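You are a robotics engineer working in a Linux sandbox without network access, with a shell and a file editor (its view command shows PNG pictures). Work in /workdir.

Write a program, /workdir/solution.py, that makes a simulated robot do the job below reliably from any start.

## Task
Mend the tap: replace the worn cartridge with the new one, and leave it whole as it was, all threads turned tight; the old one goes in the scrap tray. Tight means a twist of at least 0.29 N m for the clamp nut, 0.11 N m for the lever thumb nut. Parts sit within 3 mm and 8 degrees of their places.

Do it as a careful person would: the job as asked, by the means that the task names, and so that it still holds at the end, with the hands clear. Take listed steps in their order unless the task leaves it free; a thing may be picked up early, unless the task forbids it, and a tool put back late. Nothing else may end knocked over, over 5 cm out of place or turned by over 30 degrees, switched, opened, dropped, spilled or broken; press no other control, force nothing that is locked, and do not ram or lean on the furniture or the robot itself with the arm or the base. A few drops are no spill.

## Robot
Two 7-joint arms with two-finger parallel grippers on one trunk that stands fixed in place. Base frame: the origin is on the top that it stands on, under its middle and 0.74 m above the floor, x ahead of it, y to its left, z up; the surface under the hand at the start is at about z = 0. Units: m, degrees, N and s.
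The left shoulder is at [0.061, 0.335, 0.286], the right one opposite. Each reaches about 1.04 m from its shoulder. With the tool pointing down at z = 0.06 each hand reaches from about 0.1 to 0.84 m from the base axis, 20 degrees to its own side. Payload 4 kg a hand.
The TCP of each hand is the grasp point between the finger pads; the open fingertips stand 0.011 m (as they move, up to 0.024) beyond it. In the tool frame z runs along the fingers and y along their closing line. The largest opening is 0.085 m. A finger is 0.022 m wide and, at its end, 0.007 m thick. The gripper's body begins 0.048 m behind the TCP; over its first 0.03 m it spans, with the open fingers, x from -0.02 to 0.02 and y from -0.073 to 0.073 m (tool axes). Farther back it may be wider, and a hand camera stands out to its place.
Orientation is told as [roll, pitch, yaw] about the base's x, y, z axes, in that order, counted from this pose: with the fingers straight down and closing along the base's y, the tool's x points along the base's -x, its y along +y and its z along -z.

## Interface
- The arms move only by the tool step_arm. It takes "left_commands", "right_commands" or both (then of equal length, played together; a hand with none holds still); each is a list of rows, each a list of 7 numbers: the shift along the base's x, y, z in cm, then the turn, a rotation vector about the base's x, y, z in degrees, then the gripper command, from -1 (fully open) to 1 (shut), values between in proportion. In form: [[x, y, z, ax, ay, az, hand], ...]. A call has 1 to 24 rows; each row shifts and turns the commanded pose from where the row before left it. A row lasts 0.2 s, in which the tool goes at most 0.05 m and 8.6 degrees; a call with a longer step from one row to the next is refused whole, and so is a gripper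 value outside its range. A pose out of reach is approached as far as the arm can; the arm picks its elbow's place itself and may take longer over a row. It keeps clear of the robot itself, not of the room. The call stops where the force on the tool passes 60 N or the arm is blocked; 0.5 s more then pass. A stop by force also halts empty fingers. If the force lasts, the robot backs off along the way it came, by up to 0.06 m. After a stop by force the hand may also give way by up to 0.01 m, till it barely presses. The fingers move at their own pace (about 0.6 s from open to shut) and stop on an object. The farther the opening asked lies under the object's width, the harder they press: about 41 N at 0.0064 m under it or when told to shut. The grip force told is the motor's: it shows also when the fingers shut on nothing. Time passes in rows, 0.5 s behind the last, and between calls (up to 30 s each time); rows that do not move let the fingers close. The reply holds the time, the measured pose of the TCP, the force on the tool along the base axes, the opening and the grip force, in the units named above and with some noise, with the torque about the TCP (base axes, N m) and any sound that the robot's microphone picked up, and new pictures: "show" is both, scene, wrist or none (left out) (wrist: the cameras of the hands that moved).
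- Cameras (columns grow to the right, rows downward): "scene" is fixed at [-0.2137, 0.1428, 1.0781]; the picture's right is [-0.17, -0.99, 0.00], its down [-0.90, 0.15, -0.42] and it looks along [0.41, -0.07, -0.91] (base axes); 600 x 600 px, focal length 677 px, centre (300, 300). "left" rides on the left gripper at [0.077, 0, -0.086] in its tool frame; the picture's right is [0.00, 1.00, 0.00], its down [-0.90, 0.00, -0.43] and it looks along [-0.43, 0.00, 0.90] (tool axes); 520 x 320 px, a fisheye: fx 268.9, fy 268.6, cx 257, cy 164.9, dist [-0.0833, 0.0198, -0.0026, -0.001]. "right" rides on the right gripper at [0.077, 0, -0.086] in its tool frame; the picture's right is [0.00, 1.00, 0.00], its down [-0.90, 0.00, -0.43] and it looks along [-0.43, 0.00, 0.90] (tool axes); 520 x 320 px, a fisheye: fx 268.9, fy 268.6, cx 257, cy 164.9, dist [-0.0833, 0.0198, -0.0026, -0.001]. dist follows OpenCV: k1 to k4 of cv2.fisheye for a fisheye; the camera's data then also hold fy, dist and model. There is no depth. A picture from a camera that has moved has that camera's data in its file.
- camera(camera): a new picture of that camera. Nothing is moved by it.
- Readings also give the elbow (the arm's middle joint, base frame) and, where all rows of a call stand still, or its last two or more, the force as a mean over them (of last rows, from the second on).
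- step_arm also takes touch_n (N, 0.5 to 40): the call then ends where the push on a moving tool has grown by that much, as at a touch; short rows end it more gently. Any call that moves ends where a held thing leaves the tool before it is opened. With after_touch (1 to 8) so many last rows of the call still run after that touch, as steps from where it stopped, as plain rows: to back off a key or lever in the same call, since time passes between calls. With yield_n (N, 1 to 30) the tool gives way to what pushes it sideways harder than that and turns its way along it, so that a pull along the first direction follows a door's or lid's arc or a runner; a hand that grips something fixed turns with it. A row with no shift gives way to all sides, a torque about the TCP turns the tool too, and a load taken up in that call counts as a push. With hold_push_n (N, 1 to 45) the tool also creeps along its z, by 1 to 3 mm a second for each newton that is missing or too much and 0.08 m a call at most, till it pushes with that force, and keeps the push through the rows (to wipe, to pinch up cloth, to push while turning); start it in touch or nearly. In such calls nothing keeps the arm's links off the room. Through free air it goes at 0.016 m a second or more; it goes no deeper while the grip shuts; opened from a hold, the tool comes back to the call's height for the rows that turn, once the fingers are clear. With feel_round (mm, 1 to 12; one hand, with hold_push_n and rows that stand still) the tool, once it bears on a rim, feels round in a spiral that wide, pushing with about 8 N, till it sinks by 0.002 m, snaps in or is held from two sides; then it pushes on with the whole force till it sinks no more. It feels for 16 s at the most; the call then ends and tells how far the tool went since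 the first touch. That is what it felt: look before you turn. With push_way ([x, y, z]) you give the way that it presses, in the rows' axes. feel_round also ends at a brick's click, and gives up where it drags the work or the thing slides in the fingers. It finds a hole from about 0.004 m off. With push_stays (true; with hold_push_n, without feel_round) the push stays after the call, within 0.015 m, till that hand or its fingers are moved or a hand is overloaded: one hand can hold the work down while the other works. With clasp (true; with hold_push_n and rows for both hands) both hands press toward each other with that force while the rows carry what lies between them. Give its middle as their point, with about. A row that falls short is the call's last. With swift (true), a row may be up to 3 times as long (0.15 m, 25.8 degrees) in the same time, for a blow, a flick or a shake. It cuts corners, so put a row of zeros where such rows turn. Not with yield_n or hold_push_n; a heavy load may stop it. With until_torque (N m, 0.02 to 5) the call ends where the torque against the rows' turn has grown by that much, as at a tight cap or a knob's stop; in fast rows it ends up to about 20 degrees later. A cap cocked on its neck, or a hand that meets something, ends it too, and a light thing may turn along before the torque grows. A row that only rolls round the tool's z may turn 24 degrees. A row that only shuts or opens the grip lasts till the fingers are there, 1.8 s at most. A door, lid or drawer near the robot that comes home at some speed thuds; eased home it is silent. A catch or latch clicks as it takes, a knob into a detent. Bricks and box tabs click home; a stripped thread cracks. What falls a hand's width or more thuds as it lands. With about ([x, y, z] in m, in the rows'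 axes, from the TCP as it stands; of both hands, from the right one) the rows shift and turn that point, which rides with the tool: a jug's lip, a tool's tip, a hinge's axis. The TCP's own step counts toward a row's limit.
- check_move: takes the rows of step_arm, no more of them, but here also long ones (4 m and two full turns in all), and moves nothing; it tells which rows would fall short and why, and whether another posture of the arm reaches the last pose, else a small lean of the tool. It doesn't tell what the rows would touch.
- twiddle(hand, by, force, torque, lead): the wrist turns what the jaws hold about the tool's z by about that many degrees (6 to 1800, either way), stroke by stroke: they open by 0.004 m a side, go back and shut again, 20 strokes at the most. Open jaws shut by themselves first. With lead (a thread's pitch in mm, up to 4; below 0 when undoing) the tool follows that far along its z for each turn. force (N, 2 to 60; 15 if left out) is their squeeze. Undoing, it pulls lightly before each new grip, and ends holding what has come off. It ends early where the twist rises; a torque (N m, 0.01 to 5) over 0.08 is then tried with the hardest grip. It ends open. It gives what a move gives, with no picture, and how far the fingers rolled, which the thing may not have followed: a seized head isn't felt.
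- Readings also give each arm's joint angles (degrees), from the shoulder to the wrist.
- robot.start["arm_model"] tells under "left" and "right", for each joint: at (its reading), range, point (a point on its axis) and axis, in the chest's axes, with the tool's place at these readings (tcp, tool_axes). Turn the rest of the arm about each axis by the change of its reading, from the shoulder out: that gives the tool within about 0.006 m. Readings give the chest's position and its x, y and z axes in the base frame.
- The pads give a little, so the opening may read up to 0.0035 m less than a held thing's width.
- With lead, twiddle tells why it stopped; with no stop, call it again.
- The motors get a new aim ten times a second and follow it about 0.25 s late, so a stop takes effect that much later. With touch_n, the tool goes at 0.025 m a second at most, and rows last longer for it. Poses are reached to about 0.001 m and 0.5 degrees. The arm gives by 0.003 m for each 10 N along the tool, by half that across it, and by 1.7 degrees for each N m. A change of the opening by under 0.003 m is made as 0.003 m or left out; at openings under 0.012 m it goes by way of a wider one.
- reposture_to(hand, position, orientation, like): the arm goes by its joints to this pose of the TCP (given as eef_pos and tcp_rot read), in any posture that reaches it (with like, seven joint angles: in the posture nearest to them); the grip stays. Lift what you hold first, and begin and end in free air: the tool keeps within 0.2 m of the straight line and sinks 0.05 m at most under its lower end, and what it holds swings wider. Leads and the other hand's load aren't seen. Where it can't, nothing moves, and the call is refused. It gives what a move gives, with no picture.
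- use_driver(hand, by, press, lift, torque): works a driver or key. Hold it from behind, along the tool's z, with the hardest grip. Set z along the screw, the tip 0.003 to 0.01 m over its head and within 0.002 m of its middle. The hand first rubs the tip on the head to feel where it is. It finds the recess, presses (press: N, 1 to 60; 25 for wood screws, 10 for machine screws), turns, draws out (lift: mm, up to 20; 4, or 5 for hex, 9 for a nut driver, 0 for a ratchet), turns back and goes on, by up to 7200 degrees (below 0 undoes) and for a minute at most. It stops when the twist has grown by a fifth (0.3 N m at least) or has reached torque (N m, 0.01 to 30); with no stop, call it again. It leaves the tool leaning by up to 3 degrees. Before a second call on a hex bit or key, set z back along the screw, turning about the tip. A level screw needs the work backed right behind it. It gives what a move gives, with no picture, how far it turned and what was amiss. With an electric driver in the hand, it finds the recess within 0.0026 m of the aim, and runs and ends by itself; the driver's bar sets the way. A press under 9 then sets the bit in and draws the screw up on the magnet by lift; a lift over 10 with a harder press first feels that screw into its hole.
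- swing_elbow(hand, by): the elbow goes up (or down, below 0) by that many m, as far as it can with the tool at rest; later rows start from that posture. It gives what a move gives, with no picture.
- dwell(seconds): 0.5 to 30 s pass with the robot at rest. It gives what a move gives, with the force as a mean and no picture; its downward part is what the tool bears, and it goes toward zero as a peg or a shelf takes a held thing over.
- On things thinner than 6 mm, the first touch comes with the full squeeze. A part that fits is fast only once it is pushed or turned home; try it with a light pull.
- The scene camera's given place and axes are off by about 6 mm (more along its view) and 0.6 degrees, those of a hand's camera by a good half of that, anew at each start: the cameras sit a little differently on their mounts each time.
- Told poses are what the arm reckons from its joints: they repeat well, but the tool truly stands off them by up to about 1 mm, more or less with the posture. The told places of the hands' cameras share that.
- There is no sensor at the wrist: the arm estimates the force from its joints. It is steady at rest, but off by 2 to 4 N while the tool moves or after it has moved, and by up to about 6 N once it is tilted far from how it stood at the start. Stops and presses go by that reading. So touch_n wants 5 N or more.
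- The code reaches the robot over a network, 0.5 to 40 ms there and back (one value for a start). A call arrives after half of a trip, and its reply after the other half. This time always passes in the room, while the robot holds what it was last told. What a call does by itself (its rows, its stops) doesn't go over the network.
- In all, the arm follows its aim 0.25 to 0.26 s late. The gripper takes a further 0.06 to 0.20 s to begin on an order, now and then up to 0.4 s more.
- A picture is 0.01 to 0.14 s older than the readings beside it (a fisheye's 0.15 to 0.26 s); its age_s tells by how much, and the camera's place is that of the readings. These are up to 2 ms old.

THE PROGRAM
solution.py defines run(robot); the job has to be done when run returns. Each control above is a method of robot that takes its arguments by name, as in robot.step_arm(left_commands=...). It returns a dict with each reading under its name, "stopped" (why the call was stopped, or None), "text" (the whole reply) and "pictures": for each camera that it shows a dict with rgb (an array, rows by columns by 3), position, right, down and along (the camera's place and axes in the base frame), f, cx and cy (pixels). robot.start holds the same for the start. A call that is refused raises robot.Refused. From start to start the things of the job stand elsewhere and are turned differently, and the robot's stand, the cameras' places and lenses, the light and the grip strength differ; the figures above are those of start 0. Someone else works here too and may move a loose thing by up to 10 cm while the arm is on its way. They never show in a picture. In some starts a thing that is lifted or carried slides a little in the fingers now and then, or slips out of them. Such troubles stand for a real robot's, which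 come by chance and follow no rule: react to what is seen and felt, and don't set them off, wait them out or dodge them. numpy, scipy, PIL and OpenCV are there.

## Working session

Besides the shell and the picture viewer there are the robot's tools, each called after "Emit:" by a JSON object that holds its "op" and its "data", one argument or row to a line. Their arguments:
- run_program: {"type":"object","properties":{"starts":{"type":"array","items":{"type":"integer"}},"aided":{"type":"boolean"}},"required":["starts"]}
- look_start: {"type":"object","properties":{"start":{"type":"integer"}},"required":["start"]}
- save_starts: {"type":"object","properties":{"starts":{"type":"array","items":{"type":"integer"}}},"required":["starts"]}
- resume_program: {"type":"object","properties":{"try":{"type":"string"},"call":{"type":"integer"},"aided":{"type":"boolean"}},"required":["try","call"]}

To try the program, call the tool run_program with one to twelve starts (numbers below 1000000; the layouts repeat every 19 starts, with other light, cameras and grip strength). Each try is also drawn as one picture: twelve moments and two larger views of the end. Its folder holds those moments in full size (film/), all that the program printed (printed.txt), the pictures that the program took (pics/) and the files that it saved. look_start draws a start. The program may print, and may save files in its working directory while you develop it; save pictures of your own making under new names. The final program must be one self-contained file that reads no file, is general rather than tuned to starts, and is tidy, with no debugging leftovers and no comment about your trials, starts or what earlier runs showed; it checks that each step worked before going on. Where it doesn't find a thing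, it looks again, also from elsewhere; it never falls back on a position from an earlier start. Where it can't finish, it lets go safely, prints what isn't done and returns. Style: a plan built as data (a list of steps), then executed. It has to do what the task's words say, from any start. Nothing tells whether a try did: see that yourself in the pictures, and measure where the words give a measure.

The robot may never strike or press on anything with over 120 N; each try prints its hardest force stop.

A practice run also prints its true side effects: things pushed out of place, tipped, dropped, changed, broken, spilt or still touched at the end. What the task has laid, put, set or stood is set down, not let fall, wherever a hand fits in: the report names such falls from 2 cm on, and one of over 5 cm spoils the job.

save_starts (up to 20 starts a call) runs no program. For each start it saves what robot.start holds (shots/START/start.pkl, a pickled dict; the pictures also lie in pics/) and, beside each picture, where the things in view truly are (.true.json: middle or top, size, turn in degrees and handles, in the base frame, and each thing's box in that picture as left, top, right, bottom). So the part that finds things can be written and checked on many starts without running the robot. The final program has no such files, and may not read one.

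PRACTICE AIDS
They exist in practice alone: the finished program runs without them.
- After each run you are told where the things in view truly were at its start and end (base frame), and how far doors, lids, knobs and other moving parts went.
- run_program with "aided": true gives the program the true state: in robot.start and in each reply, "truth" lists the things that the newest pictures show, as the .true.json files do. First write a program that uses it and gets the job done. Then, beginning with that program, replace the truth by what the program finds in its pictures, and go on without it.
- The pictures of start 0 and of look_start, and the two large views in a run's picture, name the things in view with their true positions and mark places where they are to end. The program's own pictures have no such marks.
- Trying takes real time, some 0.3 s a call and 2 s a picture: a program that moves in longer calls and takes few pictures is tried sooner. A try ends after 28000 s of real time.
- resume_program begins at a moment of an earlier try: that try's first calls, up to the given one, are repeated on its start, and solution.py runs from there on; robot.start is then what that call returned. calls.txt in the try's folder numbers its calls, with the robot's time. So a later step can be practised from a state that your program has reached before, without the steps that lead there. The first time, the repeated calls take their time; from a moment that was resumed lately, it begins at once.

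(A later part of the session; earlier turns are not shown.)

```bash
cd /workdir; for f in p1 p2 p5 p7 p8 p9; do echo "#### $f"; cat dev/$f.py; done
```

```text
#### p1
import sys; sys.path.insert(0,'dev')
from vis import load,save,glob
import numpy as np, cv2
from scipy.optimize import minimize
np.set_printoptions(precision=2,suppress=True,linewidth=200)
FULL=dict(cap='lever cap',thumb='lever thumb nut',lever='tap lever',dome='tap dome',ring='heat stop ring',clamp='clamp nut',worn='worn cartridge',new='new cartridge',tray='scrap tray')
AX=np.array([[0,1,0],[-0.9028,0,-0.4302],[-0.4302,0,0.9028]])
def tip(w): return 0.011+np.sqrt(0.0571**2-(0.037-(0.085-w)/2)**2)-0.0435
def ramp(v,a,b): return np.clip((v-a)/(b-a),0,1)
def pix(P,local):
    x,y,z=np.moveaxis(local,-1,0); r=np.hypot(x,y)+1e-12; t=np.arctan2(r,z)
    d=t*np.polyval([*P['dist'][::-1],1],t*t)/r
    return np.stack([x*d*P['f']+P['cx'],y*d*P['fy']+P['cy']],-1).astype(np.float32)
def sample(im,uv): return cv2.remap(im,uv,None,cv2.INTER_LINEAR)
def finger_fit(Ps,w=0.085,verbose=False):
    P=Ps[0]; im=np.mean([p['rgb'] for p in Ps],0).astype(np.float32)
    im=cv2.resize(im,None,fx=1,fy=1)
    t=tip(w); L=[]
    for s in(-1,1):
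        y=s*w/2
        for a,b in [((0.011,y+s*0.006,t),(0.011,y,t)),((0.011,y,t),(-0.011,y,t)),((-0.011,y,t),(-0.011,y,t-0.034))][:]:
            L.append(np.linspace(a,b,14)[1:-1][::s])
    L=np.array(L)
    def score(m,gap):
        uv=pix(P,(L-m)@AX.T); d=uv[:,-1]-uv[:,0]; n=(np.c_[d[:,1],-d[:,0]]/np.linalg.norm(d,axis=1)[:,None])[:,None].astype(np.float32)
        return np.linalg.norm(sample(im,uv+gap*n)-sample(im,uv-gap*n),axis=-1).mean()
    m0=np.array([0.077,0,-0.0865]); g=np.arange(-0.009,0.0091,0.0015)
    m=max((m0+(a,b,c) for a in g for b in g for c in g),key=lambda m:score(m,2.5))
    for gap in(2.,1.):
        m=minimize(lambda m:-score(m,gap),m,method='Nelder-Mead',options=dict(initial_simplex=m+np.r_[np.zeros((1,3)),np.eye(3)*0.001],xatol=2e-5)).x
    if verbose:
        o=cv2.resize(im.astype(np.uint8)[160:320,120:400],None,fx=3,fy=3,interpolation=cv2.INTER_CUBIC).copy()
        for u in pix(P,(L-m)@AX.T).reshape(-1,2): cv2.circle(o,tuple(((u+0.5-(120,160))*3-0.5).round().astype(int).tolist()),1,(255,255,0),-1)
        return m,score(m,1.),o
    return m
if __name__=='__main__':
    ims=[]
    for d in sorted(glob.glob('runs/025_*')):
        Ps=[load(f) for f in sorted(glob.glob(d+'/00[13456]*.pkl'))]
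        m,s,o=finger_fit(Ps,verbose=True); ims.append(o)
        print(d,(m-[0.077,0,-0.0865])*1000,s,*[(finger_fit([p])-m)*1000 for p in Ps[:3]],(finger_fit([load(glob.glob(d+'/*tap_ring.pkl')[0])],load(glob.glob(d+'/*tap_ring.pkl')[0])['opening'])-m)*1000)
    save('dev/a.png',ims[:6],2)
#### p2
from p1 import *
from scipy.spatial.transform import Rotation as Rot
def cyl(colour,d,z0,z1,x=0,y=0,d1=None):
    a=np.linspace(0,2*np.pi,40,endpoint=False)
    return colour,np.vstack([np.c_[x+k/2*np.cos(a),y+k/2*np.sin(a),np.full(40,z)] for k,z in((d,z0),(d1 or d,z1))])/1000
def box(colour,xs,ys,zs): return colour,np.array([(x,y,z) for x in xs for y in ys for z in zs])/1000
def turn(yaw): return Rot.from_euler('z',yaw,degrees=True).as_matrix()
class View:
    def __init__(s,P,mount=(0.077,0,-0.0865),rot=(0,0,0)):
        s.P=P; s.origin=P['tcp']+P['R']@mount; s.axes=Rot.from_rotvec(rot).as_matrix()@np.array([P['right'],P['down'],P['along']])
        l=np.log(cv2.GaussianBlur(P['rgb'].astype(np.float32),(0,0),0.7)+10); u=l[...,0]-l[...,1]; v=l[...,2]-l[...,1]
        c=(slice(20,200),slice(60,460)); cold=(v-u)[c]; m=(cold>np.percentile(cold,50))&(np.abs(u+v)[c]<0.3)
        u=u-np.median(u[c][m]); v=v-np.median(v[c][m]); s.u,s.v=u,v
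        red=ramp(u+v,0.25,0.8); green=ramp(-u,0.1,0.4); brass=ramp(-v,0.25,0.55)*ramp(u,0,0.2)*(1-red)
        s.maps=dict(red=red,green=green,brass=brass,grey=ramp(u-v,0.08,0.28)*(1-red)*(1-brass)*(1-green))
    def pixels(s,X): return pix(s.P,(X-s.origin)@s.axes.T)
    def onto(s,X,z): return (s.origin+(X-s.origin)*((z-s.origin[2])/(X[:,2:]-s.origin[2])))[:,:2]
    def grid(s,c,z,n,step):
        k=np.arange(-n,n+1)*step; return s.pixels(np.stack(np.broadcast_arrays(c[0]+k[None,:],c[1]+k[:,None],z),-1))
def stamp(view,shape,at,yaw,level,n,step,halo):
    names=['none','any']+sorted({c for c,_ in shape}-{'none','any'}); lab=np.zeros((2*n+1,2*n+1),np.uint8)
    for c,V in shape:
        q=(view.onto(V@turn(yaw).T+at,level)-at[:2])/step+n
        cv2.fillConvexPoly(lab,cv2.convexHull(np.round(q*16).astype(np.int32)),names.index(c),shift=4)
    out={}; total=max(1,(lab>1).sum())
    for i,c in list(enumerate(names))[2:]:
        inside=lab==i; ring=(cv2.distanceTransform((~inside).astype(np.uint8),cv2.DIST_L2,5)<halo/step)&~inside&(lab!=1)
        out[c]=((inside-ring*(inside.sum()/max(1,ring.sum())))/total).astype(np.float32)
    return out,lab
def match(view,shape,at,yaws,reach,step,halo=0.004,dbg=None):
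    at=np.array(at,float); V=np.vstack([v for c,v in shape if c not in('any','none')]); level=at[2]+V[:,2].mean()
    n=int((max(np.abs(view.onto(V@turn(y).T+at,level)-at[:2]).max() for y in yaws)+halo)/step)+2; m=int(reach/step)
    uv=view.grid(at,level,n+m,step); maps={c:sample(view.maps[c],uv) for c in view.maps}; best=(-1,)
    for yaw in yaws:
        T,lab=stamp(view,shape,at,yaw,level,n,step,halo)
        S=cv2.GaussianBlur(sum(cv2.matchTemplate(maps[c],t,cv2.TM_CCORR) for c,t in T.items()),(0,0),max(0.7,0.0005/step))
        _,sc,_,ij=cv2.minMaxLoc(S)
        if sc>best[0]: best=(sc,at+np.r_[(np.array(ij)-m)*step,0],yaw,ij,lab)
    if dbg is not None:
        ij,lab=best[3:]; im=cv2.remap(view.P['rgb'],uv,None,cv2.INTER_CUBIC)[ij[1]:ij[1]+2*n+1,ij[0]:ij[0]+2*n+1].copy()
        e=cv2.morphologyEx(lab,cv2.MORPH_GRADIENT,np.ones((2,2),np.uint8))>0; im[e]=im[e]*0.5+np.array([127,127,0]); dbg.append(im)
    return best[:3]
SH=dict(
 clamp=[cyl('brass',50,0,16),cyl('any',27,16,16)],
 thumb=[cyl('brass',20,0,11),cyl('any',6,11,11)],
 ring=[cyl('red',34,0,10),cyl('any',26,10,10)],
 cap=[cyl('any',37,0,14),cyl('grey',37,14,17,d1=33)],
 dome=[cyl('any',55,0,25),cyl('grey',54,25,39,d1=30),cyl('any',34,36,36)],
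 lever=[cyl('any',40,0,18),box('any',(-80,0),(-11,11),(10,18)),cyl('grey',40,18,18),box('grey',(-80,0),(-11,11),(18,18)),box('any',(-5,5),(-5,5),(18,18))],
 new=[cyl('green',35,0,33),box('green',(-21,21),(-2,2),(26,31)),cyl('grey',24,33,59),box('brass',(-4.5,4.5),(-4.5,4.5),(59,77)),cyl('brass',6,77,89)])
def truth(P,n):
    t=[x for x in P['truth'] if x['name']==FULL[n] and 'centre' in x]
    if not t: return None
    t=t[0]; c=np.array([*t['centre'][:2],t['foot_top_z'][0]]); y=t['yaw']
    if n=='lever': y+=90; c[:2]+=0.03*np.array([np.cos(np.radians(y)),np.sin(np.radians(y))])
    return c,y
if __name__=='__main__':
    ims=[]
    for s in (3,12,13):
        d=f'runs/025_start{s}'
        m=finger_fit([load(f) for f in sorted(glob.glob(d+'/00[13456]*.pkl'))])
        for n in SH:
            P=load(sorted(glob.glob(f'{d}/*_pick_{n}.pkl'))[-1]); c,y=truth(P,n); v=View(P,m)
            r=match(v,SH[n],c,[y],0.006,0.00025,dbg=ims); print(s,n,round(r[0],2),P['R'].T@(r[1]-c)*1000); ims[-1]=cv2.resize(ims[-1],(280,280),interpolation=cv2.INTER_AREA)
    save('dev/a.png',ims,7)
#### p5
from p2 import *
import pickle,os
def calibrate(Ps,w=0.085):
    P=Ps[0]; im=np.mean([p['rgb'] for p in Ps],0).astype(np.float32); t=tip(w)-0.0016; y=w/2-0.0006; x=0.0094
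    edges=np.array([np.linspace(a,b,14)[2:-2] for a,b in [((x,y+0.006,t),(x,y,t)),((x,y,t),(-x,y,t)),((-x,y,t),(-x,y,t-0.034))]])
    L=np.vstack([edges,edges*[1,-1,1]])
    def score(m,gap):
        uv=pix(P,(L-m[:3])@(Rot.from_rotvec([0,0,m[3]]).as_matrix()@AX).T); d=uv[:,-1]-uv[:,0]; n=(np.c_[d[:,1],-d[:,0]]/np.linalg.norm(d,axis=1)[:,None])[:,None].astype(np.float32)
        return np.linalg.norm(sample(im,uv+gap*n)-sample(im,uv-gap*n),axis=-1).mean()
    m0=np.array([0.077,0,-0.0865,0]); g=np.arange(-0.009,0.0091,0.0015)
    m=max((m0+(a,b,c,0) for a in g for b in g for c in g),key=lambda m:score(m,2.5))
    for gap in(2.,1.,1.):
        m=minimize(lambda m:-score(m,gap),m,method='Nelder-Mead',options=dict(initial_simplex=m+np.r_[np.zeros((1,4)),np.diag([1,1,1,4])*0.001],xatol=2e-5)).x
    return m
def cal(d):
    f=d+'/cal.npy'
    if not os.path.exists(f): np.save(f,calibrate([load(f) for f in sorted(glob.glob(d+'/00[13456]*.pkl'))]))
    m=np.load(f); return m[:3],(0,0,m[3])
RUNS=sorted(glob.glob('runs/025_*'))
if __name__=='__main__':
    ref=pickle.load(open('dev/refcal.pkl','rb')); E={}
    for d in RUNS:
        m,r=cal(d); Ps=[load(f) for f in sorted(glob.glob(d+'/00[13456]*.pkl'))]
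        print(d,(m-ref[d][:3])*1000 if d in ref else '',np.degrees(r[2]).round(2),*[(calibrate(p)[:3]-m)*1000 for p in (Ps[:2],Ps[2:],Ps[:1])])
        for n in SH:
            for tag in('pick','near'):
                for f in sorted(glob.glob(f'{d}/*_{tag}_{n}.pkl'))[-1:]:
                    P=load(f); c,y=truth(P,n); v=View(P,m,r); o=match(v,SH[n],c,[y],0.008,0.00025); E.setdefault((n,tag),[]).append(np.r_[(P['R'].T@(o[1]-c))[:2]*1000,o[0]])
    for k,e in E.items(): e=np.array(e); print(k,e.mean(0),e.std(0),e[:,2].min().round(2))
#### p7
from p5 import *
def slopes(im):
    gx,gy=[np.atleast_3d(cv2.Sobel(im,cv2.CV_32F,*k))/8 for k in((1,0),(0,1))]
    return (gx*gx-gy*gy).sum(2),(2*gx*gy).sum(2)
def stamp(view,shape,at,yaw,level,n,step,halo):
    names=['none','any']+sorted({c for c,_ in shape}-{'none','any'}); lab=np.zeros((2*n+1,2*n+1),np.uint8)
    for c,V in shape:
        q=(view.onto(V@turn(yaw).T+at,level)-at[:2])/step+n
        cv2.fillConvexPoly(lab,cv2.convexHull(np.round(q*16).astype(np.int32)),names.index(c),shift=4)
    out={}; total=max(1,(lab>1).sum()); masks=[]
    for i,c in list(enumerate(names))[2:]:
        inside=lab==i; ring=(cv2.distanceTransform((~inside).astype(np.uint8),cv2.DIST_L2,5)<halo/step)&~inside&(lab!=1)
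        out[c]=((inside-ring*(inside.sum()/max(1,ring.sum())))/total).astype(np.float32); masks.append(inside)
    a,b=slopes(cv2.GaussianBlur(np.dstack(masks).astype(np.float32),(0,0),1.0)); s=np.hypot(a,b).sum()+1e-9
    out['a'],out['b']=a/s,b/s
    return out,lab
EPS=0.04
def match(view,shape,at,yaws,reach,step,halo=0.004,dbg=None,parts=False):
    at=np.array(at,float); V=np.vstack([v for c,v in shape if c not in('any','none')]); level=at[2]+V[:,2].mean()
    n=int((max(np.abs(view.onto(V@turn(y).T+at,level)-at[:2]).max() for y in yaws)+halo)/step)+2; m=int(reach/step)
    uv=view.grid(at,level,n+m,step); maps={c:sample(view.maps[c],uv) for c in view.maps}; best=(-1,)
    foot=np.linalg.norm(view.origin-at-[0,0,V[:,2].mean()])/view.P['f']
    a,b=slopes(cv2.GaussianBlur(sample(view.log,uv),(0,0),0.5*foot/step)); g=np.sqrt(np.hypot(a,b))+1e-9; k=1/(g*(g+EPS*step/foot)); maps['a'],maps['b']=np.float32(a*k),np.float32(b*k)
    for yaw in yaws:
        T,lab=stamp(view,shape,at,yaw,level,n,step,halo); C={c:cv2.matchTemplate(maps[c],t,cv2.TM_CCORR) for c,t in T.items()}
        S=sum(C.values())/2
        _,sc,_,ij=cv2.minMaxLoc(S)
        if sc>best[0]: best=(sc,at+np.r_[(np.array(ij)-m)*step,0],yaw,ij,lab,(C['a']+C['b'])[ij[1],ij[0]])
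    if dbg is not None:
        ij,lab=best[3:5]; im=cv2.remap(view.P['rgb'],uv,None,cv2.INTER_CUBIC)[ij[1]:ij[1]+2*n+1,ij[0]:ij[0]+2*n+1].copy()
        e=cv2.morphologyEx(lab,cv2.MORPH_GRADIENT,np.ones((2,2),np.uint8))>0; im[e]=im[e]*0.5+np.array([127,127,0]); dbg.append(im)
    return best[:3]+(best[5],)
V0=View
class View(V0):
    def __init__(s,P,*a):
        V0.__init__(s,P,*a); s.log=np.log(P['rgb'].astype(np.float32)+25)
SH=dict(
 clamp=[cyl('brass',49.5,0,16),cyl('any',26,16,16)],
 thumb=[cyl('brass',19.5,0,11),cyl('any',5.5,11,11)],
 ring=[cyl('red',33.5,0,10),cyl('any',26,10,10)],
 cap=[cyl('any',37,0,14),cyl('grey',36,14,17,d1=33)],
 dome=[cyl('any',55,0,30),cyl('grey',52.5,32.5,39,d1=34),cyl('any',25,39,39)],
 lever=[cyl('any',40,0,18),box('any',(-79,0),(-10,10),(10,18)),cyl('grey',39.5,18,18),box('grey',(-77,0),(-9,9),(18,18)),box('any',(-4.7,4.7),(-4.7,4.7),(18,18))],
 new=[cyl('green',35,0,33),box('green',(-21,21),(-2,2),(26,31)),cyl('grey',24,33,59),box('brass',(-4.5,4.5),(-4.5,4.5),(59,77)),cyl('brass',6,77,89)])
if __name__=='__main__':
    E={}; ims=[]
    for d in RUNS:
        m,r=cal(d)
        for n in SH:
            for tag in('pick','near','at'):
                for f in sorted(glob.glob(f'{d}/*_{tag}_{n}.pkl'))[-1:]:
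                    P=load(f); c,y=truth(P,n); v=View(P,m,r); o=match(v,SH[n],c,y+np.arange(-3,3.1,0.5) if n=='lever' else [y],0.008,0.00025,dbg=ims if d[14:] in('14','5') and tag!='at' else None); E.setdefault((n,tag),[]).append(np.r_[(P['R'].T@(o[1]-c))[:2]*1000,o[0],o[3],o[2]-y])
    for k,e in E.items(): e=np.array(e); print(k,e.mean(0),e.std(0),e[:,2].min().round(2),(e-np.array(E[k[0],'pick'])).std(0)[:2])
    save('dev/a.png',[cv2.resize(i,(270,270),interpolation=cv2.INTER_AREA) for i in ims],7)
#### p8
from p7 import *
import time
TAP=[box('grey',(-50,50),(-80,80),(0,5)),box('any',(45,112),(-42,42),(12,25)),box('grey',(-42,42),(-48,48),(5,27)),cyl('any',56,27,150),box('any',(-111,0),(-15,15),(65,90)),
     box('grey',(-109,-25),(-13,13),(87,87)),cyl('any',42,150,190),box('any',(-79,0),(-10,10),(164,172)),box('grey',(-77,-20),(-9,9),(172,172)),cyl('grey',36,187,190,d1=33)]
PLATE=[TAP[0],TAP[1],TAP[2]]+[('any',v) for c,v in TAP[3:]]
TRAY=[box('red',(-69,69),(-69,69),(0,35))]
if __name__=='__main__':
  ims=[]
  for d in RUNS:
    m,r=cal(d); Ps=[load(f) for f in sorted(glob.glob(d+'/00[13456]*.pkl'))]; Vs=[View(P,m,r) for P in Ps]; T={t['name']:t for t in Ps[1]['truth']+Ps[0]['truth'] if 'centre' in t}
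    c=np.r_[T['lever cap']['centre'][:2],0]; t0=time.time(); print(d)
    for name,sh,tr,yaws,step,halo in [('tap',PLATE,c,np.arange(-90,90,10),0.003,0.012),('tray',TRAY,T['scrap tray']['centre'],np.arange(0,90,10),0.003,0.012),('new',SH['new'],T['new cartridge']['centre'],[0],0.0015,0.006)]:
        for v in Vs[:2]:
            o=match(v,sh,(0.25,0.05,0),yaws,0.4,step,halo); o2=match(v,sh,o[1],o[2]+np.arange(-6,7,2),0.02,step/3,halo)
            print('  ',name,round(o[0],2),(o[1]-tr)[:2]*1000,round(o2[0],2),(o2[1]-tr)[:2]*1000,o2[2],end='')
        print()
    o=[match(v,PLATE,c,np.arange(-2,2.1,0.5),0.01,0.0004,0.008,dbg=ims if d[14:] in('14','5','9','2') else None) for v in Vs[2:]]
    print('   fine',*[f'{x[0]:.2f} {(x[1]-c)[:2]*1000} {x[2]}' for x in o],((o[0][1]+o[2][1])/2-c)[:2]*1000,round(time.time()-t0,1))
    for n,z in(('thumb',0.172),('ring',0.135),('clamp',0.119)):
        P=load(glob.glob(f'{d}/*tap_{n}.pkl')[0]); x=match(View(P,m,r),SH[n],c+[0,0,z],[0],0.008,0.00025); print('  ',n,round(x[0],2),(x[1]-c)[:2]*1000,end='')
    print()
  save('dev/a.png',[cv2.resize(i,(500,500),interpolation=cv2.INTER_AREA) for i in ims],3)
#### p9
from p8 import *
R27=sorted(glob.glob('runs/027_*'))
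def cal(d):
    f=d+'/cal.npy'
    if not os.path.exists(f): np.save(f,calibrate([load(f) for f in sorted(glob.glob(d+'/00[12345]*.pkl'))]))
    m=np.load(f); return m[:3],(0,0,m[3])
CAP=[cyl('grey',35,16,17,d1=33)]
if __name__=='__main__':
  ims=[];im2=[];E=[]
  for d in R27:
    m,r=cal(d); Ps=[load(f) for f in sorted(glob.glob(d+'/*.pkl'))]; Vs=[View(P,m,r) for P in Ps]; T={t['name']:t for t in Ps[2]['truth']+Ps[1]['truth']+Ps[0]['truth'] if 'centre' in t}
    c=np.r_[T['lever cap']['centre'][:2],0]; print(d)
    o=[match(v,PLATE,c,np.arange(-2,2.1,0.5),0.01,0.0004,0.008) for v in Vs[2:5]]
    print('   plate',*[f'{x[0]:.2f} {(x[1]-c)[:2]*1000} {x[2]}' for x in o],((o[0][1]+o[2][1])/2-c)[:2]*1000)
    o=[match(v,CAP,c+[0,0,0.173],[0],0.006,0.00025,dbg=im2 if len(im2)<21 else None) for v in Vs[5:8]]
    print('   cap',*[f'{x[0]:.2f} {(x[1]-c)[:2]*1000}' for x in o],((o[1][1]+o[2][1])/2-c)[:2]*1000)
    for P,v in zip(Ps[8:],Vs[8:]):
        cc,y=truth(P,'new'); o=match(v,SH['new'],cc,np.arange(0,180,3),0.005,0.0004); o=match(v,SH['new'],o[1],o[2]+np.arange(-3,3.1,0.5),0.001,0.00025,dbg=ims); print('   new',round(P['tcp'][2],2),round(o[0],2),(o[1]-cc)[:2]*1000,(o[2]-y+90)%180-90)
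  save('dev/a.png',[cv2.resize(i,(270,270),interpolation=cv2.INTER_AREA) for i in ims+im2],7)
```

```bash
cd /workdir; cat dev/vis.py dev/show.py dev/lay.py; python dev/lay.py; ls runs; ls runs/027_start0; cat runs/025_start3/log.txt | cut -c1-260 | head -80
```

```text
import pickle,numpy as np,cv2,glob
def load(f): return pickle.load(open(f,'rb'))
def project(P,X):
    d=np.asarray(X,float)-P['position']; x,y,z=d@P['right'],d@P['down'],d@P['along']
    if 'dist' not in P: return np.stack([x/z*P['f']+P['cx'],y/z*P['f']+P['cy']],-1)
    r=np.hypot(x,y)+1e-12; t=np.arctan2(r,z); k=P['dist']; td=t*(1+k[0]*t**2+k[1]*t**4+k[2]*t**6+k[3]*t**8)
    return np.stack([x/r*td*P['f']+P['cx'],y/r*td*P['fy']+P['cy']],-1)
def ortho(P,c,z,half,res):
    u=np.arange(-half,half,res)+res/2
    X=np.stack(np.broadcast_arrays(c[0]-u[:,None],c[1]-u[None,:],z),-1); uv=project(P,X).astype(np.float32)
    return cv2.remap(P['rgb'],uv[...,0],uv[...,1],cv2.INTER_CUBIC)
def save(f,ims,cols):
    H=max(i.shape[0] for i in ims);W=max(i.shape[1] for i in ims)
    ims=[cv2.copyMakeBorder(np.ascontiguousarray(i if i.ndim==3 else np.dstack([i]*3)).astype(np.uint8),0,H-i.shape[0],0,W-i.shape[1],0) for i in ims]
    while len(ims)%cols: ims.append(ims[0]*0)
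    cv2.imwrite(f,np.vstack([np.hstack(ims[i:i+cols]) for i in range(0,len(ims),cols)])[:,:,::-1])
import sys; sys.path.insert(0,'dev')
from vis import *
import os
cols,sc=int(sys.argv[1]),float(sys.argv[2]); ims=[]
for f in sys.argv[3:]:
    P=load(f); im=cv2.resize(P['rgb'],None,fx=sc,fy=sc,interpolation=cv2.INTER_CUBIC).copy()
    cv2.putText(im,f.split('/')[1][9:]+':'+os.path.basename(f)[:-4],(3,14),0,0.5,(255,255,0),1); ims.append(im)
save('dev/a.png',ims,cols)
import json,pickle,numpy as np
for s in sorted(range(39),key=lambda s:(s%19,s)):
    T={}
    for c in ['scene','left','right']:
        for t in json.load(open(f'shots/{s}/pics/000_{c}.true.json'))['things']:
            if 'centre' in t: T[t['name']]=t
    st=pickle.load(open(f'shots/{s}/start.pkl','rb'))
    f=lambda n:(f"{T[n]['centre'][0]:.3f} {T[n]['centre'][1]:6.3f} {T[n]['yaw']:5.0f}" if n in T else '-'*18)
    print(f'{s:2d}',f('lever cap'),'|',f('new cartridge'),'|',f('scrap tray'),'|',f('leaflet'),'| R',np.round(st['right_eef_pos'],2),round(st['right_tcp_rot'][2]),'L',np.round(st['left_eef_pos'],2),round(st['left_tcp_rot'][2]))
 0 0.225  0.130   -90 | 0.097  0.100    -7 | ------------------ | 0.498  0.252   -87 | R [ 0.37 -0.05  0.45] 0 L [0.46 0.44 0.34] 0
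19 0.225  0.130   -90 | 0.097  0.100    -7 | 0.273 -0.185  -116 | 0.498  0.252   -87 | R [ 0.37 -0.07  0.41] 0 L [0.49 0.4  0.35] 0
38 0.225  0.130   -90 | 0.097  0.100    -7 | 0.273 -0.185  -116 | 0.498  0.252   -87 | R [ 0.37 -0.05  0.42] 0 L [0.31 0.22 0.42] 0
 1 0.275  0.180   -90 | 0.126  0.127  -168 | 0.173 -0.164   -74 | 0.521  0.163   -86 | R [0.38 0.02 0.34] 0 L [0.42 0.4  0.35] 0
20 0.275  0.180   -90 | 0.126  0.127  -168 | ------------------ | 0.521  0.163   -85 | R [0.46 0.02 0.39] 0 L [0.4  0.43 0.36] 0
 2 0.275  0.280   -90 | 0.213  0.089   -91 | 0.238 -0.078  -117 | 0.508  0.402   -92 | R [0.37 0.06 0.32] 0 L [0.38 0.49 0.41] 0
21 0.275  0.280   -90 | 0.213  0.089   -91 | 0.238 -0.077  -117 | 0.508  0.402   -92 | R [0.37 0.05 0.32] 0 L [0.39 0.43 0.35] 0
 3 0.325  0.130   -90 | 0.330 -0.011    83 | ------------------ | ------------------ | R [ 0.37 -0.09  0.44] 0 L [0.28 0.25 0.44] 0
22 0.325  0.130   -90 | 0.330 -0.011    83 | 0.173 -0.030  -143 | 0.570  0.172   -77 | R [ 0.45 -0.11  0.32] 0 L [0.31 0.21 0.43] 0
 4 0.225  0.130   -90 | 0.125  0.233   169 | 0.158 -0.054   -69 | 0.517  0.119   -90 | R [0.38 0.   0.32] 0 L [0.36 0.48 0.4 ] 0
23 0.225  0.130   -90 | 0.125  0.233   169 | 0.158 -0.054   -69 | 0.517  0.119   -90 | R [0.38 0.03 0.32] 0 L [0.37 0.46 0.35] 0
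 5 0.325  0.230   -90 | 0.219  0.170   166 | 0.331 -0.015    78 | 0.561  0.286   -80 | R [0.37 0.05 0.34] 0 L [0.43 0.46 0.4 ] 0
24 0.325  0.230   -90 | 0.219  0.170   166 | 0.331 -0.015    78 | 0.561  0.286   -80 | R [0.37 0.06 0.43] 0 L [0.35 0.41 0.42] 0
 6 0.225  0.230   -90 | 0.109  0.124   -61 | 0.308 -0.084  -125 | 0.480  0.265   -86 | R [0.38 0.   0.44] 0 L [0.33 0.43 0.44] 0
25 0.225  0.230   -90 | 0.109  0.124   -61 | 0.308 -0.084  -125 | 0.480  0.265   -86 | R [0.38 0.01 0.36] 0 L [0.31 0.45 0.41] 0
 7 0.275  0.230   -90 | 0.281  0.367  -147 | 0.267 -0.066    -9 | 0.560  0.298   -90 | R [0.37 0.07 0.42] 0 L [0.31 0.45 0.43] 0
26 0.275  0.230   -90 | 0.281  0.367  -147 | 0.267 -0.066    -9 | 0.560  0.298   -90 | R [0.38 0.01 0.35] 0 L [0.41 0.47 0.41] 0
 8 0.325  0.080   -90 | 0.345 -0.052    24 | 0.335 -0.269   -70 | 0.592  0.194   -91 | R [ 0.34 -0.17  0.44] 0 L [0.44 0.15 0.35] 0
27 0.325  0.080   -90 | 0.345 -0.052    24 | 0.335 -0.269   -70 | 0.592  0.194   -91 | R [ 0.34 -0.15  0.4 ] 0 L [0.35 0.14 0.4 ] 0
 9 0.175  0.230   -90 | 0.141  0.085    65 | 0.195 -0.069   141 | 0.432  0.245   -86 | R [0.37 0.06 0.35] 0 L [0.41 0.59 0.37] 0
28 0.175  0.230   -90 | 0.141  0.085    65 | 0.195 -0.069   141 | 0.432  0.245   -86 | R [0.38 0.02 0.35] 0 L [0.29 0.46 0.43] 0
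10 0.325  0.230   -90 | 0.194  0.137   -50 | 0.196 -0.109  -120 | 0.605  0.162   -92 | R [0.38 0.02 0.39] 0 L [0.36 0.52 0.36] 0
29 0.325  0.230   -90 | 0.194  0.137   -50 | 0.196 -0.109  -120 | 0.605  0.162   -92 | R [0.37 0.06 0.32] 0 L [0.42 0.47 0.39] 0
11 0.325  0.130   -90 | 0.374 -0.004   131 | 0.205 -0.092    46 | 0.587  0.241   -95 | R [ 0.37 -0.09  0.35] 0 L [0.33 0.18 0.42] 0
30 0.325  0.130   -90 | 0.374 -0.004   131 | 0.205 -0.092    46 | 0.587  0.241   -95 | R [ 0.45 -0.11  0.32] 0 L [0.46 0.3  0.37] 0
12 0.275  0.180   -90 | 0.280  0.033    16 | 0.282 -0.142   -87 | 0.524  0.102   -93 | R [ 0.37 -0.05  0.42] 0 L [0.28 0.25 0.43] 0
31 0.275  0.180   -90 | 0.280  0.033    16 | 0.282 -0.142   -87 | 0.524  0.102   -93 | R [ 0.46 -0.03  0.4 ] 0 L [0.33 0.32 0.42] 0
13 0.275  0.230   -90 | 0.249  0.056   171 | ------------------ | 0.496  0.186   -93 | R [0.37 0.07 0.38] 0 L [0.39 0.43 0.36] 0
32 0.275  0.230   -90 | 0.249  0.056   171 | 0.168 -0.097   -86 | 0.496  0.186   -93 | R [0.37 0.05 0.32] 0 L [0.36 0.51 0.37] 0
14 0.325  0.180   -90 | 0.244 -0.057   -70 | 0.435 -0.159  -108 | 0.587  0.263   -93 | R [ 0.37 -0.09  0.43] 0 L [0.36 0.28 0.38] 0
33 0.325  0.180   -90 | 0.244 -0.057   -70 | 0.435 -0.159  -108 | 0.587  0.263   -93 | R [ 0.37 -0.08  0.41] 0 L [0.49 0.32 0.34] 0
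15 0.225  0.080   -90 | 0.174 -0.082  -130 | 0.271 -0.239   -76 | 0.505  0.034   -92 | R [ 0.32 -0.2   0.45] 0 L [0.36 0.1  0.4 ] 0
34 0.225  0.080   -90 | 0.174 -0.082  -130 | 0.271 -0.239   -76 | 0.505  0.034   -92 | R [ 0.35 -0.15  0.43] 0 L [0.36 0.11 0.35] 0
16 0.275  0.180   -90 | 0.278  0.033  -134 | 0.272 -0.113  -105 | 0.559  0.122   -92 | R [ 0.46 -0.04  0.39] 0 L [0.35 0.29 0.41] 0
35 0.275  0.180   -90 | 0.278  0.033  -134 | 0.272 -0.113  -105 | 0.559  0.122   -92 | R [ 0.38 -0.03  0.32] 0 L [0.29 0.24 0.45] 0
17 0.325  0.230   -90 | 0.338  0.065   109 | 0.185  0.007  -113 | 0.551  0.136  -104 | R [0.37 0.05 0.32] 0 L [0.36 0.48 0.37] 0
36 0.325  0.230   -90 | 0.338  0.065   109 | 0.185  0.007  -113 | 0.551  0.136  -104 | R [0.37 0.06 0.35] 0 L [0.43 0.46 0.36] 0
18 0.325  0.080   -90 | 0.253 -0.061   -29 | 0.284 -0.225   -97 | 0.555  0.029  -100 | R [ 0.33 -0.18  0.39] 0 L [0.43 0.16 0.36] 0
37 0.325  0.080   -90 | 0.253 -0.061   -29 | 0.284 -0.225   -97 | 0.555  0.029  -100 | R [ 0.33 -0.19  0.45] 0 L [0.36 0.11 0.36] 0
002_start0
003_start10
004_start10
005_start10
006_start10
007_start10
008_start10
009_start10
010_start10
011_start10
012_start10
013_start10
014_start10
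015_start10
016_start10
018_start10
019_start10
020_start10
021_start10
022_start10
023_start0
023_start9
024_start0
024_start1
024_start4
024_start9
025_start1
025_start11
025_start12
025_start13
025_start14
025_start2
025_start3
025_start4
025_start5
025_start6
025_start7
025_start8
026_start14
027_start0
027_start10
027_start15
027_start16
027_start17
027_start18
027_start2
027_start24
027_start33
027_start4
027_start7
027_start9
001_surveyB.pkl
002_surveyA.pkl
003_tap90.pkl
004_tap180.pkl
005_tap265.pkl
006_low180.pkl
007_low90.pkl
008_low265.pkl
009_top22.pkl
010_top16.pkl
011_top12.pkl
cal.npy
calls.txt
film
film.png
log.txt
pics
printed.txt
solution.py
left t4 p 250.6 681.0 399.4 r 0.1 -0.2 141.8 F 0.5 0.3 1.6 T -0.24 o 85.3 g0 |q -10 23 80 78 -22 97 124 e 0.22 0.37 0.67 
survey t7 p 300.8 -49.9 380.1 r 0.1 0.2 -90.1 F 0.8 -0.7 1.2 T -0.05 o 85.3 g0 |q 48 7 -1 85 0 87 41 e 0.10 -0.29 0.70 
survey t10 p 250.0 120.6 379.2 r 0.3 -0.1 179.9 F 1.7 -0.4 1.7 T 0.03 o 85.3 g0 |q 72 25 9 62 -4 94 -64 e 0.12 -0.16 0.67 
go t13 p 325.0 130.1 269.2 r -0.2 0.1 -89.7 F 2.7 0.3 1.1 T -0.09 o 85.3 g0 |q 55 32 -9 70 5 78 27 e 0.19 -0.15 0.64 
go t15 p 324.6 130.8 269.2 r 0.2 0.0 179.8 F 1.1 0.6 1.2 T -0.17 o 85.3 g0 |q 91 43 65 71 -38 88 -33 e 0.06 -0.04 0.59 
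go t17 p 324.3 130.6 268.8 r 0.2 0.1 94.8 F 0.8 -0.8 0.9 T -0.04 o 85.3 g0 |q 95 51 84 71 -52 98 -109 e 0.04 0.00 0.54 
## cap
go t22 p 324.8 130.9 280.4 r 0.2 -0.1 -90.0 F 1.3 0.4 0.6 T 0.08 o 57.3 g0 |q 84 36 46 69 -25 84 49 e 0.09 -0.08 0.62 
go t23 p 325.3 129.2 228.0 r -0.2 0.2 -90.2 F 0.8 0.3 2.1 T 0.02 o 57.3 g0 |q 84 38 44 76 -26 76 50 e 0.10 -0.07 0.61 
go t24 p 325.1 130.1 198.1 r -0.1 0.3 -90.2 F 2.3 -0.2 -0.1 T -0.03 o 57.3 g0 |q 84 40 45 79 -28 72 52 e 0.09 -0.06 0.61 
grip t26 p 325.0 129.1 197.9 r -0.2 0.2 -90.2 F 1.0 -0.7 2.0 T 0.02 o 36.8 g49 |q 84 40 44 80 -28 72 52 e 0.09 -0.06 0.61 
pull t27 p 324.7 129.6 218.9 r -0.1 0.3 -90.2 F 1.1 -0.6 1.3 T -0.10 o 36.8 g49 |q 84 38 45 77 -27 75 51 e 0.09 -0.07 0.61 ['heard: pop']
up t28 p 324.9 129.0 229.8 r -0.1 0.2 -90.2 F 1.1 -0.2 0.5 T 0.04 o 36.8 g49 |q 84 38 45 76 -27 76 50 e 0.09 -0.07 0.61 
  INHAND cap lifted [ 0.9  0.1 16.8] yaw 0 tilt 0 open 0.0368
  SPOT cap [ 0.42 -0.1 ] 0.0023765727441921736
carry t30 p 420.1 -100.1 230.0 r -0.1 0.1 -90.1 F 0.9 0.0 0.0 T -0.04 o 36.8 g48 |q 67 25 50 98 -21 67 78 e 0.14 -0.16 0.66 
  INHAND cap carried [ 1.1 -0.1 17. ] yaw 0 tilt 0 open 0.0368
down t32 p 420.0 -99.6 37.2 r 0.0 0.0 -90.1 F 1.1 0.0 2.1 T 0.08 o 36.8 g49 |q 57 43 36 111 -39 39 94 e 0.22 -0.09 0.59 
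  INHAND cap low [ 0.6 -0.  16.2] yaw 0 tilt 0 open 0.0368
touch t34 p 419.7 -99.3 25.2 r 0.0 0.0 -90.1 F 1.2 -0.3 1.5 T 0.01 o 36.8 g49 |q 56 44 35 111 -40 38 94 e 0.23 -0.09 0.59 ["stopped in row 10 (right hand): the force on the tool changed by as much as was asked; the commanded pose now lies on the row's line, as
grip t35 p 419.7 -99.3 25.1 r 0.0 0.0 -90.1 F 1.3 -0.2 1.0 T 0.01 o 51.7 g0 |q 56 44 35 111 -40 38 94 e 0.23 -0.09 0.59 
go t36 p 419.8 -99.7 100.5 r 0.1 0.1 -90.1 F 1.0 0.5 1.1 T -0.09 o 51.7 g0 |q 61 36 42 108 -32 48 88 e 0.19 -0.12 0.62 
go t38 p 419.9 -99.9 279.5 r 0.0 0.0 -90.1 F -0.2 -0.2 1.9 T -0.11 o 51.7 g0 |q 67 22 50 92 -17 75 75 e 0.13 -0.19 0.68 
## thumb
go t40 p 325.4 130.5 279.0 r 0.0 -0.3 -89.7 F 0.8 -0.7 0.5 T 0.00 o 39.6 g0 |q 84 36 46 69 -25 84 49 e 0.09 -0.08 0.62 
go t41 p 325.0 130.1 228.1 r -0.3 0.1 -89.7 F 0.4 0.6 2.1 T -0.02 o 39.6 g0 |q 84 38 44 76 -26 76 50 e 0.10 -0.07 0.61 
go t42 p 325.3 128.9 198.1 r -0.3 0.1 -89.8 F 1.4 0.9 1.7 T -0.06 o 39.6 g0 |q 84 40 44 79 -28 72 52 e 0.10 -0.06 0.61 
back t45 p 325.0 130.5 198.8 r -0.2 0.1 95.0 F 0.3 0.0 0.6 T 0.06 o 31.6 g0 |q 97 57 84 80 -56 90 -104 e 0.03 0.02 0.51 
go t46 p 325.3 129.1 198.3 r -0.2 0.1 95.0 F 0.9 -0.4 1.3 T 0.03 o 31.6 g0 |q 97 57 84 80 -56 90 -104 e 0.03 0.02 0.51 
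grip t47 p 325.1 129.1 198.6 r 0.3 0.2 95.0 F 0.2 0.1 1.1 T 0.02 o 20.0 g49 |q 96 57 83 79 -56 91 -104 e 0.03 0.02 0.51 
turn t50 p 324.6 130.6 198.5 r 0.4 0.4 -74.6 F -1.1 1.3 -0.1 T 0.04 o 19.2 g49 |q 31 48 -60 77 42 77 15 e 0.33 -0.18 0.57 
lift t50 p 324.6 130.6 198.5 r 0.3 0.5 -74.6 F -0.2 3.4 -6.9 T 0.06 o 19.2 g49 |q 30 48 -60 77 41 77 15 e 0.33 -0.18 0.57 
go t51 p 324.6 130.6 198.5 r 0.3 0.5 -74.6 F -0.8 1.5 0.0 T 0.05 o 19.2 g48 |q 30 48 -60 77 41 77 15 e 0.33 -0.18 0.57 
grip t52 p 325.4 129.0 197.5 r -0.1 0.0 -75.1 F 0.8 0.5 0.9 T -0.02 o 32.3 g0 |q 31 48 -60 77 41 78 15 e 0.33 -0.18 0.57 
back t56 p 325.4 129.2 197.9 r 0.3 0.0 94.9 F 0.7 -1.8 1.0 T -0.06 o 32.3 g0 |q 96 57 83 80 -56 90 -104 e 0.03 0.02 0.51 
go t57 p 324.9 130.0 197.8 r -0.2 -0.1 94.9 F 1.2 0.1 1.0 T -0.06 o 32.3 g0 |q 97 57 84 80 -56 90 -104 e 0.03 0.02 0.51 
grip t58 p 324.8 130.0 197.8 r -0.2 -0.1 94.9 F 0.4 -0.2 0.8 T -0.02 o 20.0 g49 |q 97 57 83 80 -56 90 -104 e 0.03 0.02 0.51 
turn t61 p 324.9 129.7 198.2 r -0.1 0.1 -74.6 F -2.4 0.0 2.4 T -0.06 o 20.0 g49 |q 31 48 -60 77 41 78 15 e 0.33 -0.18 0.57 
lift t62 p 325.0 129.7 198.2 r -0.3 0.2 -74.6 F -1.9 2.1 -4.0 T -0.03 o 20.0 g48 |q 31 48 -60 76 41 78 16 e 0.33 -0.18 0.57 
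go t63 p 325.0 129.6 198.2 r -0.2 0.2 -74.6 F -2.6 0.0 2.4 T -0.05 o 20.0 g49 |q 31 48 -60 77 41 78 15 e 0.33 -0.18 0.57 
grip t64 p 325.3 129.6 198.3 r -0.2 0.2 -75.1 F 1.3 0.4 0.6 T -0.01 o 31.6 g0 |q 31 48 -60 77 41 78 15 e 0.33 -0.18 0.57 
back t67 p 324.5 130.4 197.9 r -0.2 0.2 95.0 F 0.7 -0.9 -0.1 T -0.10 o 31.6 g0 |q 97 57 83 80 -56 90 -104 e 0.03 0.02 0.51 
go t68 p 325.3 129.2 199.3 r 0.0 -0.3 95.0 F 1.4 0.3 0.2 T 0.03 o 31.6 g0 |q 97 56 83 80 -56 90 -104 e 0.03 0.02 0.51 
grip t69 p 325.0 129.2 199.3 r 0.3 -0.3 95.0 F 0.2 0.0 1.3 T -0.13 o 19.6 g49 |q 97 56 83 80 -56 90 -104 e 0.03 0.02 0.51 
turn t72 p 324.6 130.5 199.6 r 0.3 0.1 -74.6 F -1.6 1.0 0.7 T 0.02 o 19.6 g48 |q 31 48 -60 77 42 78 15 e 0.33 -0.18 0.57 
lift t72 p 324.6 130.5 199.6 r 0.1 0.1 -74.6 F -1.1 2.8 -5.9 T 0.02 o 19.6 g49 |q 31 48 -60 77 41 78 15 e 0.33 -0.18 0.57 
go t73 p 324.6 130.5 199.6 r 0.1 0.1 -74.6 F -1.5 1.4 0.2 T 0.02 o 19.6 g49 |q 31 48 -60 77 41 78 15 e 0.33 -0.18 0.57 
grip t74 p 325.1 129.8 198.6 r 0.2 -0.4 -75.1 F 1.1 0.1 -0.5 T -0.07 o 32.3 g0 |q 31 48 -60 76 41 78 15 e 0.33 -0.18 0.57 
back t77 p 324.9 129.6 199.4 r 0.1 -0.4 94.8 F 0.3 0.8 1.8 T -0.05 o 32.3 g0 |q 97 56 84 80 -56 90 -104 e 0.03 0.02 0.51 
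go t78 p 325.0 129.6 199.3 r 0.0 0.2 94.8 F 0.6 -1.6 0.8 T -0.02 o 32.3 g0 |q 97 57 84 80 -56 90 -104 e 0.03 0.02 0.51 
grip t79 p 325.0 129.6 199.2 r 0.0 0.2 94.8 F 0.0 -1.1 1.0 T -0.03 o 19.6 g48 |q 97 57 84 80 -56 90 -104 e 0.03 0.02 0.51 
turn t82 p 324.9 130.1 199.6 r 0.0 0.4 -74.6 F -2.0 -2.4 2.3 T 0.01 o 19.2 g48 |q 30 48 -60 77 41 78 15 e 0.33 -0.18 0.57 
lift t83 p 324.9 130.1 199.6 r -0.1 0.3 -74.8 F -0.6 0.7 -6.5 T 0.00 o 19.2 g49 |q 31 48 -60 77 41 78 15 e 0.33 -0.18 0.57 
go t84 p 324.9 130.1 199.6 r -0.1 0.3 -74.8 F -0.5 -1.4 1.6 T 0.04 o 19.2 g49 |q 31 48 -60 77 41 78 15 e 0.33 -0.18 0.57 
grip t84 p 324.9 130.1 198.3 r -0.1 0.3 -74.8 F 1.2 -0.7 1.0 T 0.01 o 32.3 g0 |q 31 48 -60 77 41 78 15 e 0.33 -0.18 0.57 
back t87 p 324.9 130.5 198.8 r -0.1 0.0 95.2 F 0.8 0.0 2.1 T 0.00 o 32.3 g0 |q 97 57 83 80 -56 90 -104 e 0.03 0.02 0.51 
go t88 p 325.5 129.0 199.6 r 0.0 0.1 95.3 F 0.9 -0.5 2.5 T 0.12 o 32.3 g0 |q 97 56 83 80 -56 90 -104 e 0.03 0.02 0.51 
grip t89 p 325.0 129.0 199.6 r 0.1 0.1 95.3 F -1.8 -1.0 1.2 T 0.13 o 20.0 g49 |q 97 56 83 80 -56 90 -104 e 0.03 0.02 0.51 
turn t92 p 324.5 130.7 200.3 r 0.3 0.6 -74.5 F -2.0 -0.2 0.6 T -0.01 o 20.0 g49 |q 30 48 -60 77 42 77 15 e 0.33 -0.18 0.57 
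lift t93 p 324.5 130.7 200.3 r 0.1 0.6 -74.5 F -1.2 1.9 -5.9 T 0.01 o 20.0 g49 |q 30 48 -60 77 41 78 15 e 0.33 -0.18 0.57 
go t93 p 324.5 130.7 200.3 r 0.1 0.6 -74.5 F -1.7 -0.2 1.1 T -0.01 o 20.0 g48 |q 30 48 -60 77 41 77 15 e 0.33 -0.18 0.57 
grip t95 p 325.6 129.0 199.4 r 0.2 0.1 -75.0 F 1.1 -0.1 -0.5 T -0.12 o 31.6 g0 |q 31 48 -60 77 41 78 15 e 0.33 -0.18 0.57 
back t97 p 325.4 129.4 199.8 r 0.0 -0.1 95.0 F 2.0 -0.9 0.3 T -0.13 o 31.6 g0 |q 97 56 83 80 -56 90 -104 e 0.03 0.02 0.51 
go t98 p 324.9 130.0 199.8 r 0.1 0.0 95.3 F 0.7 0.6 0.9 T -0.12 o 31.6 g0 |q 97 56 83 79 -56 90 -104 e 0.03 0.02 0.51 
grip t99 p 324.8 130.0 199.9 r 0.0 0.3 94.9 F -0.1 -1.3 0.7 T -0.03 o 20.0 g48 |q 97 56 83 79 -56 90 -105 e 0.03 0.02 0.51 
turn t102 p 324.7 130.1 200.3 r 0.1 0.6 -74.7 F -1.2 -1.0 -0.1 T 0.00 o 19.6 g49 |q 30 48 -60 77 41 77 15 e 0.33 -0.18 0.57 
lift t103 p 324.8 130.1 200.3 r -0.1 0.6 -75.0 F 0.0 1.0 -6.3 T 0.03 o 19.6 g49 |q 30 48 -60 77 41 78 15 e 0.33 -0.18 0.57 
go t104 p 324.7 130.1 200.3 r 0.0 0.6 -75.1 F 0.4 -0.3 -0.1 T 0.00 o 19.6 g49 |q 30 48 -60 77 41 77 15 e 0.33 -0.18 0.57 
grip t105 p 324.9 130.3 199.7 r 0.1 0.1 -75.2 F 0.0 -0.4 1.6 T -0.07 o 32.3 g0 |q 31 48 -60 76 41 78 15 e 0.33 -0.18 0.57 
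back t108 p 324.2 130.8 199.7 r 0.0 0.1 94.9 F 0.7 -0.3 1.3 T -0.09 o 32.3 g0 |q 97 56 83 79 -56 90 -104 e 0.03 0.02 0.51 
go t108 p 325.7 130.0 200.5 r 0.2 0.1 95.0 F 0.6 0.2 1.3 T -0.12 o 32.3 g0 |q 96 56 83 79 -56 90 -104 e 0.03 0.02 0.51 
grip t109 p 325.2 128.9 200.5 r 0.3 0.1 95.1 F -1.6 -3.3 1.8 T -0.09 o 19.6 g48 |q 96 56 83 79 -56 91 -104 e 0.03 0.02 0.51 
turn t112 p 324.7 130.8 201.0 r 0.2 0.6 -74.5 F -2.7 1.3 1.0 T -0.20 o 19.2 g49 |q 30 48 -61 77 42 78 15 e 0.33 -0.18 0.57 
lift t113 p 324.7 130.7 201.0 r 0.2 0.6 -74.5 F -3.4 2.2 -4.4 T -0.19 o 19.2 g49 |q 30 48 -61 77 42 78 15 e 0.33 -0.18 0.57 
go t114 p 324.7 130.8 201.0 r 0.1 0.5 -74.4 F -4.0 0.8 1.3 T -0.22 o 19.2 g49 |q 30 48 -61 77 42 78 15 e 0.33 -0.18 0.57 
grip t115 p 324.8 130.8 201.1 r 0.2 0.6 -74.3 F 1.2 0.4 0.6 T 0.02 o 32.3 g0 |q 30 48 -61 77 42 78 15 e 0.33 -0.18 0.57 
back t118 p 325.2 130.3 201.0 r -0.1 0.1 95.0 F 1.7 -0.2 0.9 T -0.08 o 32.3 g0 |q 97 56 83 79 -55 90 -105 e 0.03 0.02 0.52 
go t119 p 325.8 129.2 200.5 r -0.2 0.1 95.0 F 1.3 -0.3 0.1 T -0.11 o 32.3 g0 |q 97 56 83 79 -55 90 -104 e 0.03 0.02 0.52 
grip t120 p 324.9 129.4 200.8 r 0.0 0.1 95.1 F -1.6 0.1 0.4 T -0.11 o 20.0 g49 |q 97 56 83 79 -55 90 -104 e 0.03 0.02 0.52 
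turn t123 p 325.1 130.4 201.2 r 0.3 0.5 -74.2 F -2.0 2.8 0.6 T -0.04 o 20.0 g49 |q 30 48 -61 77 42 78 15 e 0.33 -0.18 0.57 
```

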